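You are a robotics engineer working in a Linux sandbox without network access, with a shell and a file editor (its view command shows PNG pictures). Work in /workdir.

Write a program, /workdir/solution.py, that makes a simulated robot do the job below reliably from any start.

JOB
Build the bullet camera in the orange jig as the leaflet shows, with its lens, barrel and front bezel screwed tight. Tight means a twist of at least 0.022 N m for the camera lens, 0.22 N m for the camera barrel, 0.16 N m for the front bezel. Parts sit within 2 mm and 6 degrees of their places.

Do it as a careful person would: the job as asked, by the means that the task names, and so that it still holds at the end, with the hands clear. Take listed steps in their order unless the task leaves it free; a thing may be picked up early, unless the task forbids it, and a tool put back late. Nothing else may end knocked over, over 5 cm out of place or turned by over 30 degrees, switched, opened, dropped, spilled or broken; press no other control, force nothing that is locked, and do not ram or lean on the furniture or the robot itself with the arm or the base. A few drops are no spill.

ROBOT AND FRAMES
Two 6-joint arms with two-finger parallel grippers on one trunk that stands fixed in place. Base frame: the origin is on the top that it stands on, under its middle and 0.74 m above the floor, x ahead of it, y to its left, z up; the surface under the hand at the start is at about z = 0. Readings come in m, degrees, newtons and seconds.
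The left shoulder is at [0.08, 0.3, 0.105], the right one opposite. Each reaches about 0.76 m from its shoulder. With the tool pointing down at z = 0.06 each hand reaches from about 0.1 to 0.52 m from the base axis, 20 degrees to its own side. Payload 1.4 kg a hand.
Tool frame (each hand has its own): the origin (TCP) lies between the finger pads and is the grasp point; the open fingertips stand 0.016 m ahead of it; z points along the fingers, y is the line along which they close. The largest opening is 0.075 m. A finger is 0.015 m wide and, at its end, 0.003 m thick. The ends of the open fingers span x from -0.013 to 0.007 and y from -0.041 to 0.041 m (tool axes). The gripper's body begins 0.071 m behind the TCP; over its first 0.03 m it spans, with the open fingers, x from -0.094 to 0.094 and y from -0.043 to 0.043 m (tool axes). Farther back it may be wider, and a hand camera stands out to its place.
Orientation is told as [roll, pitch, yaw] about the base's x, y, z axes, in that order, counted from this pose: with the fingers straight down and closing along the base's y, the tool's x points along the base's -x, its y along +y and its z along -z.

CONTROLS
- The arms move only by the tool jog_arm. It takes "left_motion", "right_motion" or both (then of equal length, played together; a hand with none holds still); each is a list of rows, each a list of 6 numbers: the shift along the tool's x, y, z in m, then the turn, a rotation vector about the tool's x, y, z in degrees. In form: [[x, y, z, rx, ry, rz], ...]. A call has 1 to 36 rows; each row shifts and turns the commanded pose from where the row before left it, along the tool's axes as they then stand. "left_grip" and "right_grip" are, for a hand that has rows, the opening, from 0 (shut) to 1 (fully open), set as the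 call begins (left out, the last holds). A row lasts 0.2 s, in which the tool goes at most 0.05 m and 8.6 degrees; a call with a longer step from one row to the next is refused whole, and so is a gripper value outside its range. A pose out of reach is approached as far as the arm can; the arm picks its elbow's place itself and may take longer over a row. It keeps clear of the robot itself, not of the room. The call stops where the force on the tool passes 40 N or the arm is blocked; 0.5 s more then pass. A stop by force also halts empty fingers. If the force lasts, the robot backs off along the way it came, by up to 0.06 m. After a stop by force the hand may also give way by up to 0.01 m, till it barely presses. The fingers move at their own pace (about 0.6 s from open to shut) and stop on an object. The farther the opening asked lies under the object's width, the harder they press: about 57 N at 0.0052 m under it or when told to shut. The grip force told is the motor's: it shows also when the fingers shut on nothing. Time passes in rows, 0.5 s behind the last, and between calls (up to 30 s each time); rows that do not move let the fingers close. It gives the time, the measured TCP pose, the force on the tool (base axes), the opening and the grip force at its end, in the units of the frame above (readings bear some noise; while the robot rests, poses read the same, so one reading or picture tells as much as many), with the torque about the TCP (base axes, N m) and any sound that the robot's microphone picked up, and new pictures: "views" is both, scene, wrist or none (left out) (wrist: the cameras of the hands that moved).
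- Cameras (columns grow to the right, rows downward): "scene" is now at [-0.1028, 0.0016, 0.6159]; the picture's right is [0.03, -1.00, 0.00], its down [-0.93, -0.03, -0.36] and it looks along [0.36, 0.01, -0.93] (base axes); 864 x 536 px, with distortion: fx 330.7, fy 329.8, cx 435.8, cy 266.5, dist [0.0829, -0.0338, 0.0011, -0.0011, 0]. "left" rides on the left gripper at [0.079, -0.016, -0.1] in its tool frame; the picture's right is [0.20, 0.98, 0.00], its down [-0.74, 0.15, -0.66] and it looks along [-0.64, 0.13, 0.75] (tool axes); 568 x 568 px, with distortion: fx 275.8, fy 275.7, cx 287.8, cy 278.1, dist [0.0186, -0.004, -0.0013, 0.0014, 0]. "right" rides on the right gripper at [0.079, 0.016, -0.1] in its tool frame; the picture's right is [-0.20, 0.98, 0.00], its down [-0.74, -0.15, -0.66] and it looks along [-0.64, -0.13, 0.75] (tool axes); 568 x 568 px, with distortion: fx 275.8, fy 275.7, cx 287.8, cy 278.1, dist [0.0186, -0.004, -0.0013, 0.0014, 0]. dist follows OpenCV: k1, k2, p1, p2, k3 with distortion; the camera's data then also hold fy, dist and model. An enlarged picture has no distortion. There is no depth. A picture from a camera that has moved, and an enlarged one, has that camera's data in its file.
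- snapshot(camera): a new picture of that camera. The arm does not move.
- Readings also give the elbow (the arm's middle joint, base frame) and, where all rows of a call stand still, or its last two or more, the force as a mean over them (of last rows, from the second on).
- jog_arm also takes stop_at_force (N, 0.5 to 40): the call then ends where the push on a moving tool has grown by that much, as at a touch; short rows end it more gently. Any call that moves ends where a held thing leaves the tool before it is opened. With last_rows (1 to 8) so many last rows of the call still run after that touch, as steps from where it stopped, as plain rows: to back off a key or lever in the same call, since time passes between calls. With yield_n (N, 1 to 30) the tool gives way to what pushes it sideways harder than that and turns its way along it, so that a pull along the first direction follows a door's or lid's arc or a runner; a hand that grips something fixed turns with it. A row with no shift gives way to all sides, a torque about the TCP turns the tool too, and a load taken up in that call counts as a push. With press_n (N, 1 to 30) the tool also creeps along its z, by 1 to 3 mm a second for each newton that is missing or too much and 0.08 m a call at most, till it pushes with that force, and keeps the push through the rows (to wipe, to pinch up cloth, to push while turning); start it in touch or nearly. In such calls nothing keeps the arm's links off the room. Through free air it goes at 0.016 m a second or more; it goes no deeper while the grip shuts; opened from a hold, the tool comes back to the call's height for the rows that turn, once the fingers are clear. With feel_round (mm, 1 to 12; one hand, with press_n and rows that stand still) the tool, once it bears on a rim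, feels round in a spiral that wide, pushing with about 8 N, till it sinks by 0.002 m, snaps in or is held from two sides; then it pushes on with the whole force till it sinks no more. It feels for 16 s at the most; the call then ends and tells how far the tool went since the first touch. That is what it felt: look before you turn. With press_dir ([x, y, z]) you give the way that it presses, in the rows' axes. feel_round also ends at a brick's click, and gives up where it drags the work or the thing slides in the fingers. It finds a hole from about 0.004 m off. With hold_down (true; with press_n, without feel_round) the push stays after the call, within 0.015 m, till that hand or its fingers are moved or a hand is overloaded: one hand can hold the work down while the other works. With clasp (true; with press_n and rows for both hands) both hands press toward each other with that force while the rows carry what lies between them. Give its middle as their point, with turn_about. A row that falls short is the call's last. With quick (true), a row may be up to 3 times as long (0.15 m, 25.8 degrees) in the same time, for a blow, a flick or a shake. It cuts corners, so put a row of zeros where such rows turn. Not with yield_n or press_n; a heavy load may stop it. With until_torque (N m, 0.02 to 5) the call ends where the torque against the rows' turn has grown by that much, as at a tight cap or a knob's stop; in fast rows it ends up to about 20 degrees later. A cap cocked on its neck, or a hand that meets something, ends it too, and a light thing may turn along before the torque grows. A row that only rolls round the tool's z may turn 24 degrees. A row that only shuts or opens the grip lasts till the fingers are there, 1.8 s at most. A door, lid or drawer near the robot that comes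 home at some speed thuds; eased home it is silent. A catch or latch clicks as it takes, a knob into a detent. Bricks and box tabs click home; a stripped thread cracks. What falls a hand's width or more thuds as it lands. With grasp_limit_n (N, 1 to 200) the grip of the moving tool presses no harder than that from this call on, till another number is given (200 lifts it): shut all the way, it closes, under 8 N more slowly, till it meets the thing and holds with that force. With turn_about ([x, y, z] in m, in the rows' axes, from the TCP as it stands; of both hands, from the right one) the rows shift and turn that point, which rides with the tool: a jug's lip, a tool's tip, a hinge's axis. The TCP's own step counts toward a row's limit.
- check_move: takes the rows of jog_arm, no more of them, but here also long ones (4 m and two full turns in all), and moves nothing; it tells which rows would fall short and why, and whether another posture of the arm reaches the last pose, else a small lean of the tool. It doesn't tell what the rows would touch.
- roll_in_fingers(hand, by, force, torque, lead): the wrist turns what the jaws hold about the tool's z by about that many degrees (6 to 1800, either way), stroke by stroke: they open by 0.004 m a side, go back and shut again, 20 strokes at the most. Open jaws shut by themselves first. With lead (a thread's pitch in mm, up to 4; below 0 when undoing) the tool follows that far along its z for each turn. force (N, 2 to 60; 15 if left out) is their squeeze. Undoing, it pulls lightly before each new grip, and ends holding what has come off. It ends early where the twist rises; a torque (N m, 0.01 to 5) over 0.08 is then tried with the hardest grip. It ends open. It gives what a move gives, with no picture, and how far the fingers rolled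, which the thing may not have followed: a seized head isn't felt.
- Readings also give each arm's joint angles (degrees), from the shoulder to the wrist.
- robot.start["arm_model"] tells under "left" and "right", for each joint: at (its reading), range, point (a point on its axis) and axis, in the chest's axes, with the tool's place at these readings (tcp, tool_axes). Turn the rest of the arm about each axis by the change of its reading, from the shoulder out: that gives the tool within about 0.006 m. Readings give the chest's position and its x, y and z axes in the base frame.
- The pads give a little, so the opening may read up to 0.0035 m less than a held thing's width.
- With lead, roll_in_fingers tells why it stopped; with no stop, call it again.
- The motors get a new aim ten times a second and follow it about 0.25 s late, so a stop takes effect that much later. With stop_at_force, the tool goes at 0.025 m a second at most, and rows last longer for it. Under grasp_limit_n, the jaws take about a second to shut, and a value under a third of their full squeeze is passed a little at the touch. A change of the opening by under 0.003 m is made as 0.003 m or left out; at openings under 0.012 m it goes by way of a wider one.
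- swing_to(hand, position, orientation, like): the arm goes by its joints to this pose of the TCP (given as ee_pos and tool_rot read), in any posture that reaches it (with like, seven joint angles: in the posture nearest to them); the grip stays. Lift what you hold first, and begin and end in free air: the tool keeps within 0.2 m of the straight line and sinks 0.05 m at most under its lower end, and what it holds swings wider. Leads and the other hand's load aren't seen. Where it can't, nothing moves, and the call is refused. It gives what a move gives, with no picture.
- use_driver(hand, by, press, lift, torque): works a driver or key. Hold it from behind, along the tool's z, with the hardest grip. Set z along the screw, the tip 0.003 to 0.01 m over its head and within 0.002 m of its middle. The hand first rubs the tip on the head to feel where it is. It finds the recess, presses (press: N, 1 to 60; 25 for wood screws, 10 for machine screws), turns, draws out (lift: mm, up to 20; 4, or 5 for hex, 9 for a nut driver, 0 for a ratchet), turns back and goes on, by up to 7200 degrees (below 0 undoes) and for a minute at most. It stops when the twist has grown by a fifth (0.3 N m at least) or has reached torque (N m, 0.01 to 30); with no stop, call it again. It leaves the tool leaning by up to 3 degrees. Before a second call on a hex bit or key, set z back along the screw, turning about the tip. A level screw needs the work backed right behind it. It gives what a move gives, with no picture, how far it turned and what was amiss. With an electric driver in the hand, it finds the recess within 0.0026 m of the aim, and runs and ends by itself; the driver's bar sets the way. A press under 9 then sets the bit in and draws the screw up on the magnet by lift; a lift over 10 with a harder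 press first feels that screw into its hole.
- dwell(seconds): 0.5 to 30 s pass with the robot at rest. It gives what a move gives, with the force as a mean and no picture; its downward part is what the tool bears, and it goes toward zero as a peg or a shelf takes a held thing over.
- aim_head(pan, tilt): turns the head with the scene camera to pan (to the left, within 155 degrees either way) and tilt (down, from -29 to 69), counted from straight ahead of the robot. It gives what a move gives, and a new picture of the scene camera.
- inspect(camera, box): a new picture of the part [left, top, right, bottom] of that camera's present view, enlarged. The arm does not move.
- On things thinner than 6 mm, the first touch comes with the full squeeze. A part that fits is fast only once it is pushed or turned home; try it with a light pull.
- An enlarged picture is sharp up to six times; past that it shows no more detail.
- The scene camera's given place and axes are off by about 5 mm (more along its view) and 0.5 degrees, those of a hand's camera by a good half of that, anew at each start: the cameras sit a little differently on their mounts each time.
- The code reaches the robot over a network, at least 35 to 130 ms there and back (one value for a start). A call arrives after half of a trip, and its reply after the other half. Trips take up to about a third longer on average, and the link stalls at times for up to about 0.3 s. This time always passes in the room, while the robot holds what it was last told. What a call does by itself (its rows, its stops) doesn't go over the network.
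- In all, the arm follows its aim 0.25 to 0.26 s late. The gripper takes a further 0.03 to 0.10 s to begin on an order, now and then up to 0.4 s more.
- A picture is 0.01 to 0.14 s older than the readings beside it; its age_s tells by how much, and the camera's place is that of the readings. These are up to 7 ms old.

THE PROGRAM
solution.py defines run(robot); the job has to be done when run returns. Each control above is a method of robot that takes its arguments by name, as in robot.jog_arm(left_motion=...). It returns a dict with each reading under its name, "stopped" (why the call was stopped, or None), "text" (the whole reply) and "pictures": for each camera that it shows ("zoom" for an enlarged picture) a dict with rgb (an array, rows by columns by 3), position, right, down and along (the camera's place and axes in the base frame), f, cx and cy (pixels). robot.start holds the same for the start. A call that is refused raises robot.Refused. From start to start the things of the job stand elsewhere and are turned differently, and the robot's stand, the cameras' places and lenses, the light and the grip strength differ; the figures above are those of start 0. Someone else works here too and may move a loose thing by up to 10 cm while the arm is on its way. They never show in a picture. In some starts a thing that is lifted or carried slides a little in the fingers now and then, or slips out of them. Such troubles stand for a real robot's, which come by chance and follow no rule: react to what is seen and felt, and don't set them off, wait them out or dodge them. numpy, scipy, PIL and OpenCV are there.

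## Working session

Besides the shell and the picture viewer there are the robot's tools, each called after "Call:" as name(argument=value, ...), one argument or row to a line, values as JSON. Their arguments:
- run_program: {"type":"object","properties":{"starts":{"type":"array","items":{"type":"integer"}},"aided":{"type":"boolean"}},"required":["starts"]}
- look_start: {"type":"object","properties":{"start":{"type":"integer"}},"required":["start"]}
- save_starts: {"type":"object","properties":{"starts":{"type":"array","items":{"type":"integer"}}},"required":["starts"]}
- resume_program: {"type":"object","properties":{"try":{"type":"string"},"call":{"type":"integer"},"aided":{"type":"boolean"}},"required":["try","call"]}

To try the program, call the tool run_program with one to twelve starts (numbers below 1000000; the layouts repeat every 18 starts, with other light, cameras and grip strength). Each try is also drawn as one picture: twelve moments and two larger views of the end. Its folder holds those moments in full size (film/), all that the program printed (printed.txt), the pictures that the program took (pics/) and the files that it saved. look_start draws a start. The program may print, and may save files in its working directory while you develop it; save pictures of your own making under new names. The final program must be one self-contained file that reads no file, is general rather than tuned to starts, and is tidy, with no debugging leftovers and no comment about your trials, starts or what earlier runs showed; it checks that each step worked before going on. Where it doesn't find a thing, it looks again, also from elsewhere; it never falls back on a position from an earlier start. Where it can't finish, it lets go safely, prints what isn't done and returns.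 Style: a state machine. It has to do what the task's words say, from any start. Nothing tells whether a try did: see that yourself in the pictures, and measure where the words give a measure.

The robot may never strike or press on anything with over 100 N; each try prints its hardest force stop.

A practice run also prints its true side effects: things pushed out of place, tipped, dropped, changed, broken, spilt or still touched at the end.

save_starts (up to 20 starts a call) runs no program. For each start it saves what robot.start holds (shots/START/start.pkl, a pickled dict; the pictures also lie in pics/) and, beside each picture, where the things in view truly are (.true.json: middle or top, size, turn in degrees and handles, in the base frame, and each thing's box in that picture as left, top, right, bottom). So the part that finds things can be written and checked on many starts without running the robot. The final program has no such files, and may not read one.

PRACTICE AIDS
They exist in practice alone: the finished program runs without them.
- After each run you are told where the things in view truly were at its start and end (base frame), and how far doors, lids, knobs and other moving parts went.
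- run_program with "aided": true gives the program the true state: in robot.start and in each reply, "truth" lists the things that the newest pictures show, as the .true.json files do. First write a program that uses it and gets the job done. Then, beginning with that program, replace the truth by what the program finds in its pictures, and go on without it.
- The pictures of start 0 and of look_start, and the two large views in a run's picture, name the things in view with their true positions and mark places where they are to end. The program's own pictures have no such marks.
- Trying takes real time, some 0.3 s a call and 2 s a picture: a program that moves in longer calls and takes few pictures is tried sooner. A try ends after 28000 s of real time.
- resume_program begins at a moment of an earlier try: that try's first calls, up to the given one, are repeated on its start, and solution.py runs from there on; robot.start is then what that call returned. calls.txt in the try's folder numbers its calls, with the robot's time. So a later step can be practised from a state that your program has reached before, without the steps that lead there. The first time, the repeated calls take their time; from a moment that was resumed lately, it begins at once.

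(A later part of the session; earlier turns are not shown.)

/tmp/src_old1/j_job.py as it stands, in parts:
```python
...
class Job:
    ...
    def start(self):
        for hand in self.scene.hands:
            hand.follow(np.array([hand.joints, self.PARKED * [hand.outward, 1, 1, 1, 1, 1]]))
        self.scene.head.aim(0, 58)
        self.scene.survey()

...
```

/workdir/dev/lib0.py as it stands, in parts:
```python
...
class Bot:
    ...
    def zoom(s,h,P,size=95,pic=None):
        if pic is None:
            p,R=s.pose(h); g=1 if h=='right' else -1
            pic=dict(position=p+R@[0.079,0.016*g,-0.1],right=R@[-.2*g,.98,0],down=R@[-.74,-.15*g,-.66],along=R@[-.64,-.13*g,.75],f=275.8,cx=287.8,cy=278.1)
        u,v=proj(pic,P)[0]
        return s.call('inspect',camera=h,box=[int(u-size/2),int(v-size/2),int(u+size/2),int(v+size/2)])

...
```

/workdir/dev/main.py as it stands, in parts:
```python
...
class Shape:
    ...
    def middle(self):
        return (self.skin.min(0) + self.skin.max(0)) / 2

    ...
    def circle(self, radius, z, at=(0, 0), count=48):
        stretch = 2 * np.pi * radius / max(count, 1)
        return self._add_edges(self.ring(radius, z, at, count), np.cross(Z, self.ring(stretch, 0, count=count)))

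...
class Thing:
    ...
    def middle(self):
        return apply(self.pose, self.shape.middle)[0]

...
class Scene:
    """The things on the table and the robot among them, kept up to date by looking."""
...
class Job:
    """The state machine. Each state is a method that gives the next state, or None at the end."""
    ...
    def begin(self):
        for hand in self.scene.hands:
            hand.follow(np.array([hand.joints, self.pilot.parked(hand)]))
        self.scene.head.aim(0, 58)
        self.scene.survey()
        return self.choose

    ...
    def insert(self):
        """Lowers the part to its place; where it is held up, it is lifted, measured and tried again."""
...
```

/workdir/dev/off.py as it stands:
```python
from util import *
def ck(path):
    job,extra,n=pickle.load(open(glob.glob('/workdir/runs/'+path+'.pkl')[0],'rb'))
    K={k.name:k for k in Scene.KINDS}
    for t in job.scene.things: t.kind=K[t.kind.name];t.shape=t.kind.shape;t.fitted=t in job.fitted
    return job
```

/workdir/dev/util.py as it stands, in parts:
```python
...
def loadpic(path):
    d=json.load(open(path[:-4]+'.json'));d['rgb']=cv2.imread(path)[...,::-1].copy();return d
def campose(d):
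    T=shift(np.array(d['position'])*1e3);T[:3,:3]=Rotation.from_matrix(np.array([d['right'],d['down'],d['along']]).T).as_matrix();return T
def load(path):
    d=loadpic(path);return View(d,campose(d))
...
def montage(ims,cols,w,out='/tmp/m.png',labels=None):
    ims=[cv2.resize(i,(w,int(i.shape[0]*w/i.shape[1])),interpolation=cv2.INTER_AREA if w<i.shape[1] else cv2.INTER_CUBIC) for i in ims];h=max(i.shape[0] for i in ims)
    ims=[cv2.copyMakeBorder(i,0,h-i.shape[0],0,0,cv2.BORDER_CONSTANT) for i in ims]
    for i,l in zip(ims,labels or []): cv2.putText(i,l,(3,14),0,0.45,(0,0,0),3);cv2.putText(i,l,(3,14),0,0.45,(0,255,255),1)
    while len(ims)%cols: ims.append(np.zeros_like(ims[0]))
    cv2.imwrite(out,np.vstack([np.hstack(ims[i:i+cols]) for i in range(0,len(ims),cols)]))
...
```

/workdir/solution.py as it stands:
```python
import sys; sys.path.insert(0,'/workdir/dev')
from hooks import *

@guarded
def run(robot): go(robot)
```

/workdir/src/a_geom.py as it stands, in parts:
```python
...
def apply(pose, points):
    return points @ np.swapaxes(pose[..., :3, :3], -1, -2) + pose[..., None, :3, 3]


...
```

Call:
run_program(
  starts=[69,71,54,55,56,57,58,59,60,61,62,63],
  aided=true,
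)

```text
start 69: the program ran to its end; ended at 1311 s after 521 calls; force stops 0; side effects: none; picture: runs/048_start69/film.png
truly, at the start (base frame, m): tail cap middle [0.462, -0.149, 0.039], turned 127.0 degrees; sealing ring middle [0.356, 0.188, 0.018], turned -104.0 degrees; power board middle [0.253, 0.124, 0.021], turned -104.0 degrees; sensor board middle [0.299, 0.012, 0.007], turned 10.0 degrees; diode ring middle [0.335, 0.103, 0.019], turned -104.0 degrees; lens hood middle [0.323, -0.114, 0.013], turned 77.0 degrees; brass spacer middle [0.292, -0.358, 0.006], turned -112.0 degrees; nylon spacer middle [0.359, -0.279, 0.007], turned -50.0 degrees; brass spacer middle [0.181, -0.238, 0.014], turned 143.0 degrees; nylon spacer middle [0.191, -0.132, 0.007], turned -69.0 degrees; camera lens middle [0.373, -0.223, 0.015], turned 17.0 degrees; camera barrel middle [0.458, -0.318, 0.033], turned 87.0 degrees; front bezel middle [0.431, -0.027, 0.007], turned -117.0 degrees; output plug middle [0.31, 0.342, 0.019], turned -90.0 degrees; output plug middle [0.31, 0.384, 0.019], turned -90.0 degrees; blue relay middle [0.398, 0.44, 0.018], turned -82.0 degrees
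truly, at the end (base frame, m): tail cap middle [0.278, -0.07, 0.049], turned -92.0 degrees; sealing ring middle [0.278, -0.07, 0.035], turned -48.0 degrees; power board middle [0.278, -0.07, 0.054], turned -92.0 degrees; sensor board middle [0.278, -0.07, 0.069], turned 86.0 degrees; diode ring middle [0.335, 0.103, 0.019], turned -104.0 degrees; lens hood middle [0.323, -0.114, 0.013], turned 77.0 degrees; nylon spacer middle [0.359, -0.279, 0.007], turned -50.0 degrees; nylon spacer middle [0.171, -0.044, 0.007], turned -162.0 degrees; camera lens middle [0.278, -0.07, 0.085], turned 78.0 degrees; camera barrel middle [0.458, -0.318, 0.033], turned 87.0 degrees; front bezel middle [0.431, -0.027, 0.007], turned -117.0 degrees; power unit chassis middle [0.313, 0.65, 0.011], turned -90.0 degrees; pink fuse middle [0.246, 0.468, 0.017], turned -90.0 degrees; red fuse middle [0.246, 0.426, 0.017], turned -90.0 degrees; output plug middle [0.31, 0.468, 0.019], turned -90.0 degrees; purple fuse middle [0.246, 0.384, 0.017], turned -90.0 degrees
Setback: the sealing ring does not sit in its place.
Setback: the sealing ring lies otherwise than it seemed to.
Setback: the left arm was stopped: out of reach.
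Setback: the right arm was stopped: out of reach.
Setback: the right arm was stopped: out of reach.
Setback: the right arm was stopped: out of reach.
Setback: the right arm was stopped: out of reach.
Setback: the right arm was stopped: out of reach.
Setback: the right arm was stopped: out of reach.
Setback: the right arm was stopped: out of reach.
Setback: the right arm was stopped: out of reach.
Setback: the right arm was stopped: out of reach.
Setback: the right arm was stopped: out of reach.
Setback: the right arm was stopped: out of reach.
Setback: the right arm was stopped: out of reach.
The nylon spacer was set aside.
Not done: nylon spacer, nylon spacer, diode ring, lens hood, camera barrel, front bezel.

start 71: the program ran to its end; ended at 1372 s after 787 calls; force stops 0; side effects: none; picture: runs/048_start71/film.png
truly, at the start (base frame, m): tail cap middle [0.313, -0.38, 0.039], turned 88.0 degrees; sealing ring middle [0.374, 0.245, 0.018], turned -101.0 degrees; power board middle [0.275, 0.174, 0.021], turned -101.0 degrees; sensor board middle [0.22, -0.039, 0.01], turned -25.0 degrees; diode ring middle [0.358, 0.158, 0.019], turned -101.0 degrees; lens hood middle [0.151, -0.043, 0.009], turned -99.0 degrees; brass spacer middle [0.449, -0.227, 0.006], turned -1.0 degrees; nylon spacer middle [0.285, -0.185, 0.015], turned -34.0 degrees; brass spacer middle [0.309, -0.062, 0.012], turned -18.0 degrees; nylon spacer middle [0.044, -0.146, 0.007], turned -174.0 degrees; camera lens middle [0.294, -0.227, 0.024], turned 91.0 degrees; camera barrel middle [0.419, -0.29, 0.033], turned 66.0 degrees; front bezel middle [0.411, -0.022, 0.007], turned 137.0 degrees; output plug middle [0.31, 0.392, 0.019], turned -90.0 degrees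; ribbed parts board middle [0.324, 0.21, 0.008], turned -101.0 degrees; peg board middle [0.316, -0.177, 0.008], turned -89.0 degrees
truly, at the end (base frame, m): tail cap middle [0.278, -0.02, 0.049], turned 88.0 degrees; sealing ring middle [0.278, -0.021, 0.035], turned -51.0 degrees; diode ring middle [0.278, -0.019, 0.081], turned -93.0 degrees; camera barrel middle [0.278, -0.02, 0.069], turned 125.0 degrees; front bezel middle [0.278, -0.02, 0.102], turned -110.0 degrees; pink fuse middle [0.246, 0.518, 0.017], turned -90.0 degrees; power unit chassis middle [0.313, 0.7, 0.011], turned -90.0 degrees; red fuse middle [0.246, 0.476, 0.017], turned -90.0 degrees; output plug middle [0.31, 0.518, 0.019], turned -90.0 degrees; purple fuse middle [0.246, 0.434, 0.017], turned -90.0 degrees; fuse stand middle [0.278, 0.455, 0.008], turned -90.0 degrees; output plug middle [0.31, 0.476, 0.019], turned -90.0 degrees; output plug middle [0.31, 0.434, 0.019], turned -90.0 degrees; orange fuse middle [0.246, 0.392, 0.017], turned -90.0 degrees; output plug middle [0.31, 0.392, 0.019], turned -90.0 degrees; blue relay middle [0.398, 0.49, 0.018], turned -82.0 degrees
Setback: the fingers did not get round the nylon spacer.
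The camera is built.

start 54: the program ran to its end; ended at 1563 s after 843 calls; force stops 0; side effects: none; picture: runs/048_start54/film.png
truly, at the start (base frame, m): tail cap middle [0.056, -0.112, 0.039], turned -115.0 degrees; sealing ring middle [0.245, 0.192, 0.018], turned -73.0 degrees; power board middle [0.19, 0.084, 0.021], turned -73.0 degrees; sensor board middle [0.108, 0.179, 0.012], turned -83.0 degrees; diode ring middle [0.27, 0.108, 0.019], turned -73.0 degrees; lens hood middle [0.152, -0.049, 0.009], turned 90.0 degrees; brass spacer middle [0.139, -0.129, 0.006], turned 50.0 degrees; nylon spacer middle [0.434, -0.064, 0.007], turned 65.0 degrees; brass spacer middle [0.164, -0.238, 0.006], turned 5.0 degrees; nylon spacer middle [0.302, -0.019, 0.007], turned 174.0 degrees; camera lens middle [0.299, -0.363, 0.008], turned -97.0 degrees; camera barrel middle [0.378, -0.411, 0.033], turned 67.0 degrees; front bezel middle [0.376, -0.181, 0.007], turned 25.0 degrees; blue relay middle [0.348, 0.39, 0.018], turned -82.0 degrees; output plug middle [0.26, 0.292, 0.019], turned -90.0 degrees; output plug middle [0.26, 0.334, 0.019], turned -90.0 degrees
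truly, at the end (base frame, m): tail cap middle [0.228, -0.12, 0.049], turned -92.0 degrees; sealing ring middle [0.227, -0.12, 0.035], turned -69.0 degrees; camera barrel middle [0.228, -0.12, 0.069], turned 129.0 degrees; front bezel middle [0.228, -0.12, 0.102], turned 111.0 degrees; power unit chassis middle [0.263, 0.6, 0.011], turned -90.0 degrees; pink fuse middle [0.196, 0.418, 0.017], turned -90.0 degrees; output plug middle [0.26, 0.418, 0.019], turned -90.0 degrees; red fuse middle [0.196, 0.376, 0.017], turned -90.0 degrees; output plug middle [0.26, 0.376, 0.019], turned -90.0 degrees; fuse stand middle [0.228, 0.355, 0.008], turned -90.0 degrees; purple fuse middle [0.196, 0.334, 0.017], turned -90.0 degrees; output plug middle [0.26, 0.334, 0.019], turned -90.0 degrees; blue relay middle [0.348, 0.39, 0.018], turned -82.0 degrees; peg board middle [0.24, -0.295, 0.008], turned -97.0 degrees; orange fuse middle [0.196, 0.292, 0.017], turned -90.0 degrees; output plug middle [0.26, 0.292, 0.019], turned -90.0 degrees
The sensor board was set aside.
The camera lens was set aside.
Setback: the nylon spacer does not sit in its place.
The camera is built.

start 55: the program ran to its end; ended at 1933 s after 786 calls; force stops 0; side effects: none; picture: runs/048_start55/film.png
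truly, at the start (base frame, m): tail cap middle [0.453, -0.01, 0.039], turned -51.0 degrees; sealing ring middle [0.263, 0.358, 0.018], turned -74.0 degrees; power board middle [0.207, 0.25, 0.021], turned -74.0 degrees; sensor board middle [0.455, 0.346, 0.007], turned 98.0 degrees; diode ring middle [0.287, 0.273, 0.019], turned -74.0 degrees; lens hood middle [0.118, -0.094, 0.009], turned 39.0 degrees; brass spacer middle [0.271, -0.008, 0.006], turned 113.0 degrees; nylon spacer middle [0.339, 0.17, 0.007], turned -83.0 degrees; brass spacer middle [0.357, -0.141, 0.006], turned -117.0 degrees; nylon spacer middle [0.486, -0.11, 0.007], turned -41.0 degrees; camera lens middle [0.254, -0.16, 0.024], turned 90.0 degrees; camera barrel middle [0.386, -0.23, 0.033], turned 65.0 degrees; front bezel middle [0.401, 0.147, 0.007], turned -94.0 degrees; ribbed parts board middle [0.235, 0.304, 0.008], turned -74.0 degrees; peg board middle [0.278, -0.11, 0.008], turned -90.0 degrees; purple fuse middle [0.246, 0.534, 0.017], turned -90.0 degrees
truly, at the end (base frame, m): tail cap middle [0.278, 0.08, 0.049], turned -92.0 degrees; sealing ring middle [0.279, 0.079, 0.035], turned -47.0 degrees; sensor board middle [0.278, 0.079, 0.069], turned 89.0 degrees; diode ring middle [0.278, 0.079, 0.081], turned -92.0 degrees; nylon spacer middle [0.279, 0.096, 0.071], turned 44.0 degrees; camera barrel middle [0.278, 0.08, 0.069], turned 100.0 degrees; front bezel middle [0.278, 0.08, 0.102], turned -138.0 degrees; pink fuse middle [0.246, 0.618, 0.017], turned -90.0 degrees; red fuse middle [0.246, 0.576, 0.017], turned -90.0 degrees; purple fuse middle [0.246, 0.534, 0.017], turned -90.0 degrees; output plug middle [0.31, 0.618, 0.019], turned -90.0 degrees; fuse stand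 middle [0.278, 0.555, 0.008], turned -90.0 degrees; orange fuse middle [0.246, 0.492, 0.017], turned -90.0 degrees; output plug middle [0.31, 0.576, 0.019], turned -90.0 degrees; output plug middle [0.31, 0.534, 0.019], turned -90.0 degrees; power unit chassis middle [0.313, 0.8, 0.011], turned -90.0 degrees
The camera is built.

start 56: the program ran to its end; ended at 2063 s after 840 calls; force stops 0; side effects: none; picture: runs/048_start56/film.png
truly, at the start (base frame, m): tail cap middle [0.417, -0.119, 0.039], turned 138.0 degrees; sealing ring middle [0.314, 0.253, 0.018], turned -105.0 degrees; power board middle [0.21, 0.19, 0.021], turned -105.0 degrees; sensor board middle [0.296, 0.049, 0.025], turned -22.0 degrees; diode ring middle [0.291, 0.168, 0.019], turned -105.0 degrees; lens hood middle [0.215, -0.324, 0.009], turned 140.0 degrees; brass spacer middle [0.459, 0.001, 0.006], turned 59.0 degrees; nylon spacer middle [0.455, -0.265, 0.007], turned 15.0 degrees; brass spacer middle [0.134, -0.118, 0.006], turned -22.0 degrees; nylon spacer middle [0.482, 0.056, 0.007], turned -96.0 degrees; camera lens middle [0.123, -0.184, 0.015], turned -74.0 degrees; camera barrel middle [0.381, -0.234, 0.033], turned 88.0 degrees; front bezel middle [0.385, -0.002, 0.007], turned 19.0 degrees; ribbed parts board middle [0.262, 0.221, 0.008], turned -105.0 degrees; output plug middle [0.31, 0.442, 0.019], turned -90.0 degrees; peg board middle [0.278, -0.16, 0.008], turned -90.0 degrees
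truly, at the end (base frame, m): tail cap middle [0.278, 0.03, 0.049], turned -92.0 degrees; sealing ring middle [0.278, 0.03, 0.035], turned -50.0 degrees; nylon spacer middle [0.279, 0.047, 0.071], turned 110.0 degrees; camera barrel middle [0.278, 0.03, 0.069], turned 118.0 degrees; front bezel middle [0.278, 0.03, 0.102], turned -81.0 degrees; pink fuse middle [0.246, 0.568, 0.017], turned -90.0 degrees; red fuse middle [0.246, 0.526, 0.017], turned -90.0 degrees; output plug middle [0.31, 0.568, 0.019], turned -90.0 degrees; purple fuse middle [0.246, 0.484, 0.017], turned -90.0 degrees; fuse stand middle [0.278, 0.505, 0.008], turned -90.0 degrees; output plug middle [0.31, 0.526, 0.019], turned -90.0 degrees; power unit chassis middle [0.313, 0.75, 0.011], turned -90.0 degrees; orange fuse middle [0.246, 0.442, 0.017], turned -90.0 degrees; output plug middle [0.31, 0.484, 0.019], turned -90.0 degrees; output plug middle [0.31, 0.442, 0.019], turned -90.0 degrees; blue relay middle [0.398, 0.54, 0.018], turned -82.0 degrees
The sensor board was set aside.
Setback: the camera lens lies otherwise than it seemed to.
The camera is built.

start 57: the program ran to its end; ended at 1407 s after 800 calls; force stops 0; side effects: none; picture: runs/048_start57/film.png
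truly, at the start (base frame, m): tail cap middle [0.425, -0.207, 0.039], turned 121.0 degrees; sealing ring middle [0.293, 0.2, 0.018], turned -99.0 degrees; power board middle [0.197, 0.125, 0.021], turned -99.0 degrees; sensor board middle [0.494, 0.03, 0.014], turned 21.0 degrees; diode ring middle [0.28, 0.113, 0.019], turned -99.0 degrees; lens hood middle [0.139, -0.177, 0.009], turned 97.0 degrees; brass spacer middle [0.448, -0.427, 0.006], turned 121.0 degrees; nylon spacer middle [0.374, -0.469, 0.007], turned -83.0 degrees; brass spacer middle [0.485, -0.111, 0.006], turned -40.0 degrees; nylon spacer middle [0.261, -0.151, 0.007], turned 5.0 degrees; camera lens middle [0.24, -0.3, 0.024], turned 91.0 degrees; camera barrel middle [0.383, -0.334, 0.033], turned 124.0 degrees; front bezel middle [0.443, 0.036, 0.007], turned 145.0 degrees; output plug middle [0.31, 0.342, 0.019], turned -90.0 degrees; output plug middle [0.31, 0.384, 0.019], turned -90.0 degrees; blue relay middle [0.398, 0.44, 0.018], turned -82.0 degrees
truly, at the end (base frame, m): tail cap middle [0.278, -0.07, 0.049], turned 88.0 degrees; sealing ring middle [0.278, -0.07, 0.035], turned -49.0 degrees; sensor board middle [0.278, -0.07, 0.069], turned 87.0 degrees; camera barrel middle [0.278, -0.07, 0.069], turned 168.0 degrees; front bezel middle [0.278, -0.07, 0.102], turned 75.0 degrees; power unit chassis middle [0.313, 0.65, 0.011], turned -90.0 degrees; pink fuse middle [0.246, 0.468, 0.017], turned -90.0 degrees; red fuse middle [0.246, 0.426, 0.017], turned -90.0 degrees; output plug middle [0.31, 0.468, 0.019], turned -90.0 degrees; output plug middle [0.31, 0.426, 0.019], turned -90.0 degrees; purple fuse middle [0.246, 0.384, 0.017], turned -90.0 degrees; fuse stand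 middle [0.278, 0.405, 0.008], turned -90.0 degrees; output plug middle [0.31, 0.384, 0.019], turned -90.0 degrees; orange fuse middle [0.246, 0.342, 0.017], turned -90.0 degrees; blue relay middle [0.398, 0.44, 0.018], turned -82.0 degrees; output plug middle [0.31, 0.342, 0.019], turned -90.0 degrees
Setback: the brass spacer is not where it was.
The camera is built.

start 58: the program ran to its end; ended at 3683 s after 2184 calls; force stops 0; side effects: none; picture: runs/048_start58/film.png
truly, at the start (base frame, m): tail cap middle [0.278, -0.142, 0.039], turned -178.0 degrees; sealing ring middle [0.383, 0.222, 0.018], turned -67.0 degrees; power board middle [0.341, 0.108, 0.021], turned -67.0 degrees; sensor board middle [0.337, -0.025, 0.01], turned -176.0 degrees; diode ring middle [0.418, 0.141, 0.019], turned -67.0 degrees; lens hood middle [0.486, -0.35, 0.009], turned 103.0 degrees; brass spacer middle [0.443, -0.117, 0.006], turned 48.0 degrees; nylon spacer middle [0.158, -0.147, 0.007], turned 65.0 degrees; nylon spacer middle [0.168, 0.001, 0.007], turned 65.0 degrees; camera lens middle [0.228, -0.298, 0.023], turned 180.0 degrees; camera barrel middle [0.426, -0.267, 0.033], turned 51.0 degrees; front bezel middle [0.375, -0.145, 0.007], turned 154.0 degrees; output plug middle [0.31, 0.342, 0.019], turned -90.0 degrees; output plug middle [0.31, 0.384, 0.019], turned -90.0 degrees; blue relay middle [0.398, 0.44, 0.018], turned -82.0 degrees; ribbed parts board middle [0.362, 0.165, 0.008], turned -67.0 degrees
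truly, at the end (base frame, m): tail cap middle [0.278, -0.07, 0.049], turned 88.0 degrees; sealing ring middle [0.278, -0.07, 0.035], turned -50.0 degrees; power board middle [0.278, -0.07, 0.054], turned -92.0 degrees; diode ring middle [0.278, -0.07, 0.081], turned -92.0 degrees; camera barrel middle [0.278, -0.07, 0.069], turned 22.0 degrees; front bezel middle [0.278, -0.07, 0.102], turned -157.0 degrees; power unit chassis middle [0.313, 0.65, 0.011], turned -90.0 degrees; pink fuse middle [0.246, 0.468, 0.017], turned -90.0 degrees; red fuse middle [0.246, 0.426, 0.017], turned -90.0 degrees; output plug middle [0.31, 0.468, 0.019], turned -90.0 degrees; output plug middle [0.31, 0.426, 0.019], turned -90.0 degrees; purple fuse middle [0.246, 0.384, 0.017], turned -90.0 degrees; fuse stand middle [0.278, 0.405, 0.008], turned -90.0 degrees; output plug middle [0.31, 0.384, 0.019], turned -90.0 degrees; orange fuse middle [0.246, 0.342, 0.017], turned -90.0 degrees; blue relay middle [0.398, 0.44, 0.018], turned -82.0 degrees
Setback: the brass spacer was not found.
Setback: the brass spacer was not found.
Setback: the brass spacer was not found.
Setback: the brass spacer was not found.
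Setback: the brass spacer was not found.
Setback: the brass spacer was not found.
Setback: the brass spacer was not found.
Setback: the brass spacer was not found.
Setback: the brass spacer was not found.
Setback: the nylon spacer lies otherwise than it seemed to.
The camera is built.

start 59: the program ran to its end; ended at 2004 s after 786 calls; force stops 0; side effects: none; picture: runs/048_start59/film.png
truly, at the start (base frame, m): tail cap middle [0.452, 0.269, 0.039], turned 138.0 degrees; sealing ring middle [0.353, 0.365, 0.018], turned -94.0 degrees; power board middle [0.263, 0.283, 0.021], turned -94.0 degrees; sensor board middle [0.315, 0.038, 0.017], turned -145.0 degrees; diode ring middle [0.347, 0.277, 0.019], turned -94.0 degrees; lens hood middle [0.299, -0.056, 0.009], turned -169.0 degrees; brass spacer middle [0.195, 0.011, 0.006], turned -17.0 degrees; nylon spacer middle [0.221, -0.211, 0.007], turned 17.0 degrees; brass spacer middle [0.182, 0.111, 0.006], turned -8.0 degrees; nylon spacer middle [0.397, -0.013, 0.007], turned -51.0 degrees; camera lens middle [0.151, -0.154, 0.024], turned 111.0 degrees; camera barrel middle [0.402, -0.138, 0.033], turned 109.0 degrees; front bezel middle [0.429, 0.08, 0.007], turned -99.0 degrees; ribbed parts board middle [0.308, 0.324, 0.008], turned -94.0 degrees; leaflet middle [0.628, 0.11, 0.133], turned -89.0 degrees; purple fuse middle [0.246, 0.534, 0.017], turned -90.0 degrees
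truly, at the end (base frame, m): tail cap middle [0.278, 0.08, 0.049], turned 88.0 degrees; sealing ring middle [0.279, 0.079, 0.035], turned 129.0 degrees; diode ring middle [0.278, 0.079, 0.081], turned 88.0 degrees; camera barrel middle [0.278, 0.08, 0.069], turned 133.0 degrees; front bezel middle [0.278, 0.08, 0.102], turned -110.0 degrees; pink fuse middle [0.246, 0.618, 0.017], turned -90.0 degrees; red fuse middle [0.246, 0.576, 0.017], turned -90.0 degrees; purple fuse middle [0.246, 0.534, 0.017], turned -90.0 degrees; fuse stand middle [0.278, 0.555, 0.008], turned -90.0 degrees; output plug middle [0.31, 0.618, 0.019], turned -90.0 degrees; orange fuse middle [0.246, 0.492, 0.017], turned -90.0 degrees; output plug middle [0.31, 0.576, 0.019], turned -90.0 degrees; output plug middle [0.31, 0.534, 0.019], turned -90.0 degrees; output plug middle [0.31, 0.492, 0.019], turned -90.0 degrees; power unit chassis middle [0.313, 0.8, 0.011], turned -90.0 degrees; blue relay middle [0.398, 0.59, 0.018], turned -82.0 degrees
Setback: the diode ring lies otherwise than it seemed to.
The camera is built.

start 60: the program ran to its end; ended at 2068 s after 844 calls; force stops 0; side effects: none; picture: runs/048_start60/film.png
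truly, at the start (base frame, m): tail cap middle [0.471, -0.034, 0.039], turned 76.0 degrees; sealing ring middle [0.427, 0.312, 0.018], turned -114.0 degrees; power board middle [0.315, 0.265, 0.021], turned -114.0 degrees; sensor board middle [0.296, -0.003, 0.007], turned -30.0 degrees; diode ring middle [0.392, 0.232, 0.019], turned -114.0 degrees; lens hood middle [0.154, -0.175, 0.009], turned 32.0 degrees; brass spacer middle [0.205, -0.011, 0.006], turned -123.0 degrees; nylon spacer middle [0.194, -0.128, 0.007], turned 147.0 degrees; brass spacer middle [0.349, -0.054, 0.006], turned 23.0 degrees; nylon spacer middle [0.42, -0.09, 0.007], turned 93.0 degrees; camera lens middle [0.299, -0.125, 0.023], turned 13.0 degrees; camera barrel middle [0.388, -0.199, 0.033], turned 140.0 degrees; front bezel middle [0.371, 0.024, 0.007], turned 134.0 degrees; ribbed parts board middle [0.371, 0.289, 0.008], turned -114.0 degrees; peg board middle [0.278, -0.11, 0.008], turned -90.0 degrees; leaflet middle [0.626, 0.134, 0.133], turned -88.0 degrees
truly, at the end (base frame, m): tail cap middle [0.278, 0.08, 0.049], turned 88.0 degrees; sealing ring middle [0.278, 0.079, 0.035], turned 140.0 degrees; power board middle [0.278, 0.08, 0.054], turned -93.0 degrees; diode ring middle [0.278, 0.08, 0.081], turned 88.0 degrees; camera barrel middle [0.278, 0.08, 0.069], turned 168.0 degrees; front bezel middle [0.278, 0.08, 0.102], turned -158.0 degrees; pink fuse middle [0.246, 0.618, 0.017], turned -90.0 degrees; red fuse middle [0.246, 0.576, 0.017], turned -90.0 degrees; purple fuse middle [0.246, 0.534, 0.017], turned -90.0 degrees; fuse stand middle [0.278, 0.555, 0.008], turned -90.0 degrees; output plug middle [0.31, 0.618, 0.019], turned -90.0 degrees; orange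 fuse middle [0.246, 0.492, 0.017], turned -90.0 degrees; output plug middle [0.31, 0.576, 0.019], turned -90.0 degrees; output plug middle [0.31, 0.534, 0.019], turned -90.0 degrees; output plug middle [0.31, 0.492, 0.019], turned -90.0 degrees; power unit chassis middle [0.313, 0.8, 0.011], turned -90.0 degrees
Setback: the front bezel lies otherwise than it seemed to.
The camera is built.

start 61: the program did not end by itself; ended at 48 s after 26 calls; force stops 0; side effects: none; picture: runs/048_start61/film.png
truly, at the start (base frame, m): tail cap middle [0.114, -0.035, 0.039], turned 127.0 degrees; sealing ring middle [0.34, 0.288, 0.018], turned -97.0 degrees; power board middle [0.245, 0.212, 0.021], turned -97.0 degrees; sensor board middle [0.141, 0.239, 0.007], turned 101.0 degrees; diode ring middle [0.328, 0.201, 0.019], turned -97.0 degrees; lens hood middle [0.184, 0.123, 0.009], turned -154.0 degrees; brass spacer middle [0.102, -0.178, 0.006], turned 74.0 degrees; nylon spacer middle [0.284, -0.298, 0.007], turned -70.0 degrees; brass spacer middle [0.157, -0.099, 0.006], turned -29.0 degrees; nylon spacer middle [0.226, 0.028, 0.017], turned 65.0 degrees; camera lens middle [0.165, -0.211, 0.008], turned -92.0 degrees; camera barrel middle [0.334, -0.229, 0.033], turned 95.0 degrees; front bezel middle [0.391, 0.048, 0.007], turned -101.0 degrees; ribbed parts board middle [0.292, 0.25, 0.008], turned -97.0 degrees; peg board middle [0.232, -0.161, 0.008], turned -94.0 degrees; white stock carton middle [0.618, 0.41, 0.04], turned -95.0 degrees
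truly, at the end (base frame, m): tail cap middle [0.114, -0.035, 0.039], turned 127.0 degrees; sealing ring middle [0.34, 0.288, 0.018], turned -97.0 degrees; power board middle [0.245, 0.212, 0.021], turned -97.0 degrees; sensor board middle [0.141, 0.239, 0.007], turned 101.0 degrees; diode ring middle [0.328, 0.201, 0.019], turned -97.0 degrees; lens hood middle [0.184, 0.123, 0.009], turned -154.0 degrees; brass spacer middle [0.102, -0.178, 0.006], turned 74.0 degrees; nylon spacer middle [0.284, -0.298, 0.007], turned -70.0 degrees; brass spacer middle [0.157, -0.099, 0.006], turned -29.0 degrees; nylon spacer middle [0.226, 0.028, 0.017], turned 65.0 degrees; camera lens middle [0.165, -0.211, 0.008], turned -92.0 degrees; camera barrel middle [0.334, -0.229, 0.033], turned 95.0 degrees; front bezel middle [0.391, 0.048, 0.007], turned -101.0 degrees; red fuse middle [0.196, 0.526, 0.017], turned -90.0 degrees; output plug middle [0.26, 0.568, 0.019], turned -90.0 degrees; purple fuse middle [0.196, 0.484, 0.017], turned -90.0 degrees

start 62: the program ran to its end; ended at 1944 s after 788 calls; force stops 1, the hardest at 40 N; side effects: none; picture: runs/048_start62/film.png
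truly, at the start (base frame, m): tail cap middle [0.155, -0.05, 0.039], turned -86.0 degrees; sealing ring middle [0.295, 0.184, 0.018], turned -67.0 degrees; power board middle [0.251, 0.07, 0.021], turned -67.0 degrees; sensor board middle [0.303, -0.046, 0.01], turned -20.0 degrees; diode ring middle [0.328, 0.103, 0.019], turned -67.0 degrees; lens hood middle [0.397, -0.175, 0.009], turned -158.0 degrees; brass spacer middle [0.465, -0.363, 0.006], turned -113.0 degrees; nylon spacer middle [0.138, -0.217, 0.007], turned -152.0 degrees; brass spacer middle [0.446, -0.115, 0.006], turned 70.0 degrees; nylon spacer middle [0.17, -0.123, 0.007], turned 72.0 degrees; camera lens middle [0.292, -0.368, 0.023], turned -173.0 degrees; camera barrel middle [0.298, -0.447, 0.033], turned 83.0 degrees; front bezel middle [0.408, -0.042, 0.007], turned -48.0 degrees; output plug middle [0.31, 0.292, 0.019], turned -90.0 degrees; blue relay middle [0.398, 0.39, 0.018], turned -82.0 degrees; output plug middle [0.31, 0.334, 0.019], turned -90.0 degrees
truly, at the end (base frame, m): tail cap middle [0.278, -0.12, 0.049], turned -92.0 degrees; sealing ring middle [0.278, -0.12, 0.035], turned -79.0 degrees; diode ring middle [0.278, -0.121, 0.081], turned 88.0 degrees; camera barrel middle [0.278, -0.12, 0.069], turned 154.0 degrees; front bezel middle [0.278, -0.12, 0.102], turned -3.0 degrees; power unit chassis middle [0.313, 0.6, 0.011], turned -90.0 degrees; pink fuse middle [0.246, 0.418, 0.017], turned -90.0 degrees; backup battery middle [0.343, 0.835, 0.026], turned -93.0 degrees; output plug middle [0.31, 0.418, 0.019], turned -90.0 degrees; red fuse middle [0.246, 0.376, 0.017], turned -90.0 degrees; output plug middle [0.31, 0.376, 0.019], turned -90.0 degrees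; fuse stand middle [0.278, 0.355, 0.008], turned -90.0 degrees; purple fuse middle [0.246, 0.334, 0.017], turned -90.0 degrees; output plug middle [0.31, 0.334, 0.019], turned -90.0 degrees; orange fuse middle [0.246, 0.292, 0.017], turned -90.0 degrees; blue relay middle [0.398, 0.39, 0.018], turned -82.0 degrees
The camera is built.

start 63: the program ran to its end; ended at 1976 s after 804 calls; force stops 0; side effects: none; picture: runs/048_start63/film.png
truly, at the start (base frame, m): tail cap middle [0.418, -0.055, 0.039], turned -114.0 degrees; sealing ring middle [0.366, 0.364, 0.018], turned -97.0 degrees; power board middle [0.271, 0.287, 0.021], turned -97.0 degrees; sensor board middle [0.383, 0.163, 0.007], turned -80.0 degrees; diode ring middle [0.355, 0.277, 0.019], turned -97.0 degrees; lens hood middle [0.404, -0.222, 0.009], turned -36.0 degrees; brass spacer middle [0.182, -0.181, 0.006], turned 80.0 degrees; nylon spacer middle [0.354, 0.089, 0.007], turned -67.0 degrees; brass spacer middle [0.215, 0.015, 0.006], turned 120.0 degrees; nylon spacer middle [0.353, -0.322, 0.007], turned -69.0 degrees; camera lens middle [0.364, -0.128, 0.015], turned -55.0 degrees; camera barrel middle [0.51, -0.156, 0.033], turned 63.0 degrees; front bezel middle [0.418, 0.078, 0.007], turned 102.0 degrees; ribbed parts board middle [0.318, 0.326, 0.008], turned -97.0 degrees; leaflet middle [0.599, 0.153, 0.133], turned -88.0 degrees; peg board middle [0.278, -0.11, 0.008], turned -90.0 degrees
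truly, at the end (base frame, m): tail cap middle [0.278, 0.08, 0.049], turned -92.0 degrees; sealing ring middle [0.278, 0.081, 0.035], turned 136.0 degrees; power board middle [0.278, 0.08, 0.054], turned -93.0 degrees; sensor board middle [0.278, 0.08, 0.069], turned -93.0 degrees; diode ring middle [0.278, 0.08, 0.081], turned 88.0 degrees; nylon spacer middle [0.279, 0.096, 0.071], turned 51.0 degrees; camera barrel middle [0.278, 0.08, 0.069], turned 86.0 degrees; front bezel middle [0.278, 0.08, 0.102], turned 38.0 degrees; pink fuse middle [0.246, 0.618, 0.017], turned -90.0 degrees; red fuse middle [0.246, 0.576, 0.017], turned -90.0 degrees; purple fuse middle [0.246, 0.534, 0.017], turned -90.0 degrees; output plug middle [0.31, 0.618, 0.019], turned -90.0 degrees; fuse stand middle [0.278, 0.555, 0.008], turned -90.0 degrees; orange fuse middle [0.246, 0.492, 0.017], turned -90.0 degrees; output plug middle [0.31, 0.576, 0.019], turned -90.0 degrees; output plug middle [0.31, 0.534, 0.019], turned -90.0 degrees
The camera is built.
```

```bash
cd /workdir; echo '#61'; cat runs/048_start61/printed.txt | tail -5; tail -4 runs/048_start61/log.txt | cut -c1-250; tail -2 runs/048_start61/calls.txt; echo '#69'; grep -B6 -A3 -m3 "SAY.*out of reach" runs/048_start69/log.txt | sed 's/  */ /g' | cut -c1-330; echo '#62'; grep -B5 -A4 "stopped in.*force" runs/048_start62/log.txt | sed 's/  */ /g' | cut -c1-260
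```

```text
#61
[24]   id camera lens [ 153. -206.   15.] 0.76 [ 179.6 -210.3   12.9] t89.1 y-92.0 #27
[24]   see s camera lens ok s0.82 v1.00 m0.3 [-1.4 -0.7 -4.4] [ 181.5 -211.7    9. ] t89.2 y-92.0 #28
[25]   id brass spacer [ 158. -100.    6.] 0.67 [157.  -99.5   4.8] t1.2 y0.0 #29
[25]   see s brass spacer ok s0.80 v1.00 m0.4 [-1.1 -1.1 -6.5] [ 158.8 -100.2    0.1] t1.1 y0.0 #30
25 46.8 s inspect
26 48.0 s inspect
#69
[477] jog r 8 F [-2.6, -2.7, -2.0] [0.02, -0.01, -0.01] w8.4 36.8 t 1227.0 
[478] see r sensor board ok s0.63 v0.69 m1.2 [ 0.3 -0.2 0.2] [276.9 -66.3 63.2] t0.2 y86.2 #194
[478] see r nylon spacer ok s0.71 v0.56 m0.5 [-0.1 0.1 -0.9] [277.7 -47.4 108.9] t0.1 y3.8 #195
[479] jog r 4 F [2.1, 2.9, 0.8] [0.02, -0.03, -0.03] w8.4 36.4 t 1229.9 
[479] route left 2.0s 30.0 18.0 29.0
[481] jog l 35 F [0.0, 1.7, -2.2] [-0.04, 0.0, -0.05] w74.9 0.0 t 1240.8 ['left hand out of reach, approached as far as the arm can: row 29 (row 29: the arm would meet the other arm; short by 0.02 m and 3.0 degrees)']
[481] SAY Setback: the left arm was stopped: out of reach.
[481] == recover 7 nylon spacer r 2274s [ 359. -279. 7.] t0 y-50.0 | [278. -54. 100.] t0 y-68.0
[482] jog r 2 {'grasp_limit_n': 20, 'right_grip': 0.0} F [0.5, 2.1, 0.8] [0.0, 0.02, 0.0] w8.4 36.3 t 1242.3 
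[482] == lift 7 nylon spacer r 2276s [ 359. -279. 7.] t0 y-50.0 | [278. -54. 100.] t0 y-68.0
[483] jog r 6 F [2.0, 2.3, 0.6] [0.02, 0.05, 0.01] w8.4 36.5 t 1243.4 ['right hand out of reach, approached as far as the arm can: row 1 (row 1: the arm would meet the other arm; short by 0.005 m and 0.0 degrees)']
[483] SAY Setback: the right arm was stopped: out of reach.
[483] == recover 7 nylon spacer r 2278s [ 359. -279. 7.] t0 y-50.0 | [278. -54. 100.] t0 y-68.0
[484] jog r 2 {'grasp_limit_n': 20, 'right_grip': 0.0} F [0.8, 1.4, -0.3] [-0.04, 0.01, -0.01] w8.4 37.0 t 1244.6 
[484] == lift 7 nylon spacer r 2281s [ 359. -279. 7.] t0 y-50.0 | [278. -54. 100.] t0 y-68.0
[485] jog r 6 F [0.6, -0.2, 0.6] [0.0, -0.02, -0.04] w8.4 36.7 t 1245.7 ['right hand out of reach, approached as far as the arm can: row 1 (row 1: the arm would meet the other arm; short by 0.005 m and 0.0 degrees)']
[485] SAY Setback: the right arm was stopped: out of reach.
[485] == recover 7 nylon spacer r 2284s [ 359. -279. 7.] t0 y-50.0 | [278. -54. 100.] t0 y-68.0
[486] jog r 2 {'grasp_limit_n': 20, 'right_grip': 0.0} F [0.1, 2.5, 0.7] [-0.01, 0.06, -0.01] w8.4 36.9 t 1247.1 
[486] == lift 7 nylon spacer r 2286s [ 359. -279. 7.] t0 y-50.0 | [278. -54. 100.] t0 y-68.0
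#62
[425] jog r 3 F [0.3, -0.2, 0.7] [-0.05, 0.02, -0.02] w17.9 0.1 t 1086.6 
[425] lower -0.3 errs [ 0.1 -0.2 -0.3 -0.5 -0.3]
[426] jog r 2 F [0.1, -0.2, 0.7] [0.02, 0.03, -0.01] w17.9 0.0 t 1087.9 
[427] jog r 2 F [0.3, 0.0, 0.1] [0.0, 0.03, 0.01] w17.9 0.1 t 1089.2 
[427] settled [ 1.5 -0.3 -0.3] [ 1.4 -0.3 -0.2] -0.13 [ 1.4 -0.3 -0.2] -0.13
[428] jog r 2 {'grasp_limit_n': 20, 'right_grip': 0.0} F [1.3, 3.1, 0.1] [0.04, -0.01, -0.01] w8.3 36.1 t 1091.6 stopped in row 1 (right hand): the force on the tool passed its limit at 40 N (the readings are from after the stop); the commanded pose is now the
[428] == lift 7 nylon spacer r 1880s [ 138. -217. 7.] t0 y-152.0 | [ 170. -125. 7.] t2 y74.0
[429] jog r 6 F [0.8, -0.7, -1.9] [0.0, 0.02, -0.03] w8.3 36.3 t 1093.9 ['stops so far: 1, the hardest at 40 N']
[430] see r nylon spacer ok s0.88 v0.78 m1.9 [-0.4 -0.5 -2.9] [ 165.8 -118.2 20.7] t0.9 y0.1 #176
[430] == carry 7 nylon spacer r 1886s [ 138. -217. 7.] t0 y-152.0 | [ 169. -126. 28.] t2 y74.0
```

```bash
cd /workdir; ls runs/048_start61/pics | tr '\n' ' ' | cut -c1-400; echo; cat runs/048_start61/pics/0*_zoom.json | tail -c 600; echo; cat dev/util.py | head -40; free -m; dmesg 2>/dev/null | tail -3
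```

```text
000_left.json 000_left.png 000_right.json 000_right.png 000_scene.json 000_scene.png 004_scene.json 004_scene.png 005_zoom.json 005_zoom.png 006_zoom.json 006_zoom.png 007_zoom.json 007_zoom.png 008_zoom.json 008_zoom.png 009_zoom.json 009_zoom.png 010_zoom.json 010_zoom.png 011_zoom.json 011_zoom.png 012_zoom.json 012_zoom.png 014_zoom.json 014_zoom.png 016_zoom.json 016_zoom.png 018_zoom.json 01

 0.027}{"position": [-0.0893, -0.0, 0.6279], "right": [-0.0005, -1.0, 0.0], "down": [-0.8488, 0.0005, -0.5288], "along": [0.5288, -0.0003, -0.8488], "f": 2162.4, "cx": -249.3, "cy": -133.9, "age_s": 0.029}{"position": [-0.0893, -0.0, 0.6279], "right": [-0.0005, -1.0, 0.0], "down": [-0.8488, 0.0005, -0.5288], "along": [0.5288, -0.0003, -0.8488], "f": 2143.4, "cx": 109.5, "cy": -122.3, "age_s": 0.039}{"position": [-0.0893, -0.0, 0.6279], "right": [-0.0005, -1.0, 0.0], "down": [-0.8488, 0.0005, -0.5288], "along": [0.5288, -0.0003, -0.8488], "f": 2170.1, "cx": -185.8, "cy": -308.3, "age_s": 0.029}
import sys,json,glob,pickle,os,time; sys.path.insert(0,'/workdir/dev')
from main import *
import main
np.set_printoptions(precision=2,suppress=True,linewidth=200)
def loadpic(path):
    d=json.load(open(path[:-4]+'.json'));d['rgb']=cv2.imread(path)[...,::-1].copy();return d
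def campose(d):
    T=shift(np.array(d['position'])*1e3);T[:3,:3]=Rotation.from_matrix(np.array([d['right'],d['down'],d['along']]).T).as_matrix();return T
def load(path):
    d=loadpic(path);return View(d,campose(d))
def draw(v,items,scale=1,crop=False,others=()):
    im=cv2.resize((255*(np.clip(v.image[...,::-1],0,255)/255)**.7).astype(np.uint8),None,fx=scale,fy=scale,interpolation=cv2.INTER_CUBIC)
    for M,T in items:
        P,uv,n,_=v.outline(M,T)
        if not len(P): continue
        ok=v.clear(apply(T,P),others);w=max(1.5,.2*v.focal/T[2,3]);d,st=[a[:,4] for a in v._edges_across(uv,n,4,w)]
        for p,g,o in zip(uv,(abs(d)<w*.8)&(st>.2),ok): cv2.circle(im,tuple(int(x) for x in np.clip((p+.5)*scale-.5,-1e4,1e4)*16),16,(255,128,0) if not o else(0,255,0) if g else(0,0,255),-1,cv2.LINE_AA,4)
    if crop:
        c=(uv.min(0)+uv.max(0))/2*scale;s=min(1500,int((uv.max(0)-uv.min(0)).max()*scale*1.3)+10);im=cv2.getRectSubPix(im,(s,s),tuple(c))
    return im
def montage(ims,cols,w,out='/tmp/m.png',labels=None):
    ims=[cv2.resize(i,(w,int(i.shape[0]*w/i.shape[1])),interpolation=cv2.INTER_AREA if w<i.shape[1] else cv2.INTER_CUBIC) for i in ims];h=max(i.shape[0] for i in ims)
    ims=[cv2.copyMakeBorder(i,0,h-i.shape[0],0,0,cv2.BORDER_CONSTANT) for i in ims]
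    for i,l in zip(ims,labels or []): cv2.putText(i,l,(3,14),0,0.45,(0,0,0),3);cv2.putText(i,l,(3,14),0,0.45,(0,255,255),1)
    while len(ims)%cols: ims.append(np.zeros_like(ims[0]))
    cv2.imwrite(out,np.vstack([np.hstack(ims[i:i+cols]) for i in range(0,len(ims),cols)]))
U=np.array([1,1,1,DEG,DEG,DEG])
def fits_of(run):
    d=sorted(glob.glob('/workdir/runs/%s*'%run))[-1];J=[(f,json.load(open(f))) for f in sorted(glob.glob(d+'/pics/*zoom.json'))];f=open(d+'/fits.pkl','rb');R={}
    while 1:
        try: n,name,fo,ce,pose,cam,hid=pickle.load(f)
        except EOFError: return R
        c=sorted((norm(np.array(j['position'])*1e3-cam[:3,3]),p) for p,j in J if abs(j['f']-fo)<.01 and abs(j['cx']-ce[0])<.01 and abs(j['cy']-ce[1])<.01)
        if c: R[n]=(c[0][1][:-5]+'.png',pose,name,cam)
               total        used        free      shared  buff/cache   available
Mem:            3984         378        2900          13         955        3606
Swap:              0           0           0
```

```bash
cd /workdir; cat > dev/replay.py <<'E'
"""offline replay of the first survey of a run"""
from util import *
import resource
class Fake:
    class Refused(Exception): pass
    def __init__(s,run):
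        d=glob.glob('/workdir/runs/%s*'%run)[0];s.d=d
        s.start=pickle.load(open('/workdir/shots/0/start.pkl','rb'))
        s.start['pictures']={k:loadpic(d+'/pics/000_%s.png'%k) for k in('scene','left','right')}
        s.z=iter(sorted(glob.glob(d+'/pics/*zoom.png')))
    def jog_arm(s,**k): return dict(stopped=None,text='')
    def aim_head(s,**k): return dict(pictures=dict(scene=loadpic(sorted(glob.glob(s.d+'/pics/*scene.png'))[1])))
    def inspect(s,**k):
        p=next(s.z);return dict(pictures=dict(zoom=loadpic(p)))
if __name__=='__main__':
    old=Scene.find
    def f(s,t,*a,**k):
        t0=time.time();r=old(s,t,*a,**k);print(t.kind.name,k,r,t.middle.round(),'%.1fs'%(time.time()-t0),resource.getrusage(0).ru_maxrss>>10,'MB',flush=True);return r
    Scene.find=f
    Job(Fake(sys.argv[1])).begin()
E
timeout 400 python3 -X faulthandler dev/replay.py 048_start61 2>&1 | tail -32; ls -la --time-style=full-iso runs/048_start61/ runs/048_start61/pics | tail -4;  ls -la --time-style=full-iso runs/048_start6[0-3]/{log.txt,solution.py,film.png}
```

```text
sealing ring {} True [341. 289.  18.] 0.3s 272 MB
diode ring {} True [331. 202.  20.] 2.4s 272 MB
front bezel {} True [393.  47.   7.] 0.4s 272 MB
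power board {} True [247. 212.  21.] 0.9s 272 MB
sensor board {} True [142. 239.   7.] 0.8s 272 MB
lens hood {} True [185. 122.   9.] 1.6s 384 MB
camera lens {} True [ 166. -213.   10.] 1.3s 395 MB
brass spacer {} True [ 158. -101.    6.] 0.8s 413 MB
brass spacer {} True [ 103. -180.    6.] 0.8s 413 MB
Traceback (most recent call last):
  File "/workdir/dev/replay.py", line 20, in <module>
    Job(Fake(sys.argv[1])).begin()
    ~~~~~~~~~~~~~~~~~~~~~~~~~~~~^^
  File "/workdir/dev/main.py", line 1817, in begin
    self.scene.survey()
    ~~~~~~~~~~~~~~~~~^^
  File "/workdir/dev/main.py", line 1358, in survey
    self.find(thing, camera, views) or self.find(thing, camera, views, thorough=True)
    ~~~~~~~~~^^^^^^^^^^^^^^^^^^^^^^
  File "/workdir/dev/replay.py", line 18, in f
    t0=time.time();r=old(s,t,*a,**k);print(t.kind.name,k,r,t.middle.round(),'%.1fs'%(time.time()-t0),resource.getrusage(0).ru_maxrss>>10,'MB',flush=True);return r
                     ~~~^^^^^^^^^^^^
  File "/workdir/dev/main.py", line 1328, in find
    view = camera.look(place + (thing.shape.radius + 12) * np.array([X, -X, Y, -Y]))
  File "/workdir/dev/main.py", line 990, in look
    return View(self.link("inspect", camera=self.name, box=box)["pictures"]["zoom"], self.guess().pose)
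                ~~~~~~~~~^^^^^^^^^^^^^^^^^^^^^^^^^^^^^^^^^^^^^^
  File "/workdir/dev/main.py", line 950, in __call__
    reply = getattr(self.robot, control)(**arguments)
  File "/workdir/dev/replay.py", line 14, in inspect
    p=next(s.z);return dict(pictures=dict(zoom=loadpic(p)))
StopIteration
-rw-r--r-- 1 agent agent    197 1970-01-01 00:00:00.000000000 +0000 031_zoom.json
-rw-r--r-- 1 agent agent 527614 1970-01-01 00:00:00.000000000 +0000 031_zoom.png
-rw-r--r-- 1 agent agent    198 1970-01-01 00:00:00.000000000 +0000 033_zoom.json
-rw-r--r-- 1 agent agent 503340 1970-01-01 00:00:00.000000000 +0000 033_zoom.png
-rw-r--r-- 1 agent agent 1373459 1970-01-01 00:00:00.000000000 +0000 runs/048_start60/film.png
-rw-r--r-- 1 agent agent   99517 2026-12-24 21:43:36.363455351 +0000 runs/048_start60/log.txt
-rw-r--r-- 1 agent agent     102 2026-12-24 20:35:40.789690794 +0000 runs/048_start60/solution.py
-rw-r--r-- 1 agent agent 1046272 1970-01-01 00:00:00.000000000 +0000 runs/048_start61/film.png
-rw-r--r-- 1 agent agent    2798 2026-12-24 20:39:52.297703453 +0000 runs/048_start61/log.txt
-rw-r--r-- 1 agent agent     102 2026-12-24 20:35:39.491574685 +0000 runs/048_start61/solution.py
-rw-r--r-- 1 agent agent 1381425 1970-01-01 00:00:00.000000000 +0000 runs/048_start62/film.png
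-rw-r--r-- 1 agent agent  106435 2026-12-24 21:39:51.191465463 +0000 runs/048_start62/log.txt
-rw-r--r-- 1 agent agent     102 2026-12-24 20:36:16.565838213 +0000 runs/048_start62/solution.py
-rw-r--r-- 1 agent agent 1424475 1970-01-01 00:00:00.000000000 +0000 runs/048_start63/film.png
-rw-r--r-- 1 agent agent   95219 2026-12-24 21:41:47.987460218 +0000 runs/048_start63/log.txt
-rw-r--r-- 1 agent agent     102 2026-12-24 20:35:35.582000972 +0000 runs/048_start63/solution.py
```

```bash
cd /workdir; cat > /tmp/h.py <<'E'
import sys; sys.path.insert(0,'/workdir/dev')
from off import *
P=np.array([[140,-319,6.]]);ims=[];labs=[]
for run in '048_start58','046_start22':
  n=0
  for f in sorted(glob.glob('runs/%s/pics/*zoom.json'%run),key=lambda f:int(os.path.basename(f).split('_')[0])):
    d=json.load(open(f));T=campose(d);p=apply(inv(T),P)[0]
    if p[2]<50: continue
    uv=p[:2]/p[2]*d['f']+[d['cx'],d['cy']];head=T[2,3]>500
    if head and n>0: continue
    W,H=(864,538) if head else(864,864)
    if 0<uv[0]<W and 0<uv[1]<H and (head or d['f']<1200):
        im=cv2.imread(f[:-5]+'.png');s=int(130*d['f']/p[2]);cv2.circle(im,tuple(uv.astype(int)),s//8,(0,0,255),1)
        ims.append(cv2.getRectSubPix(im,(s,s),tuple(uv)));labs.append(run[4:]+' '+os.path.basename(f)[:-10]+' %s'%T[:3,3].round());n+=1
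        if run[2]=='6' or n>8: break
montage(ims,5,360,labels=labs);print(len(ims))
E
python3 /tmp/h.py
```

```text
10
```

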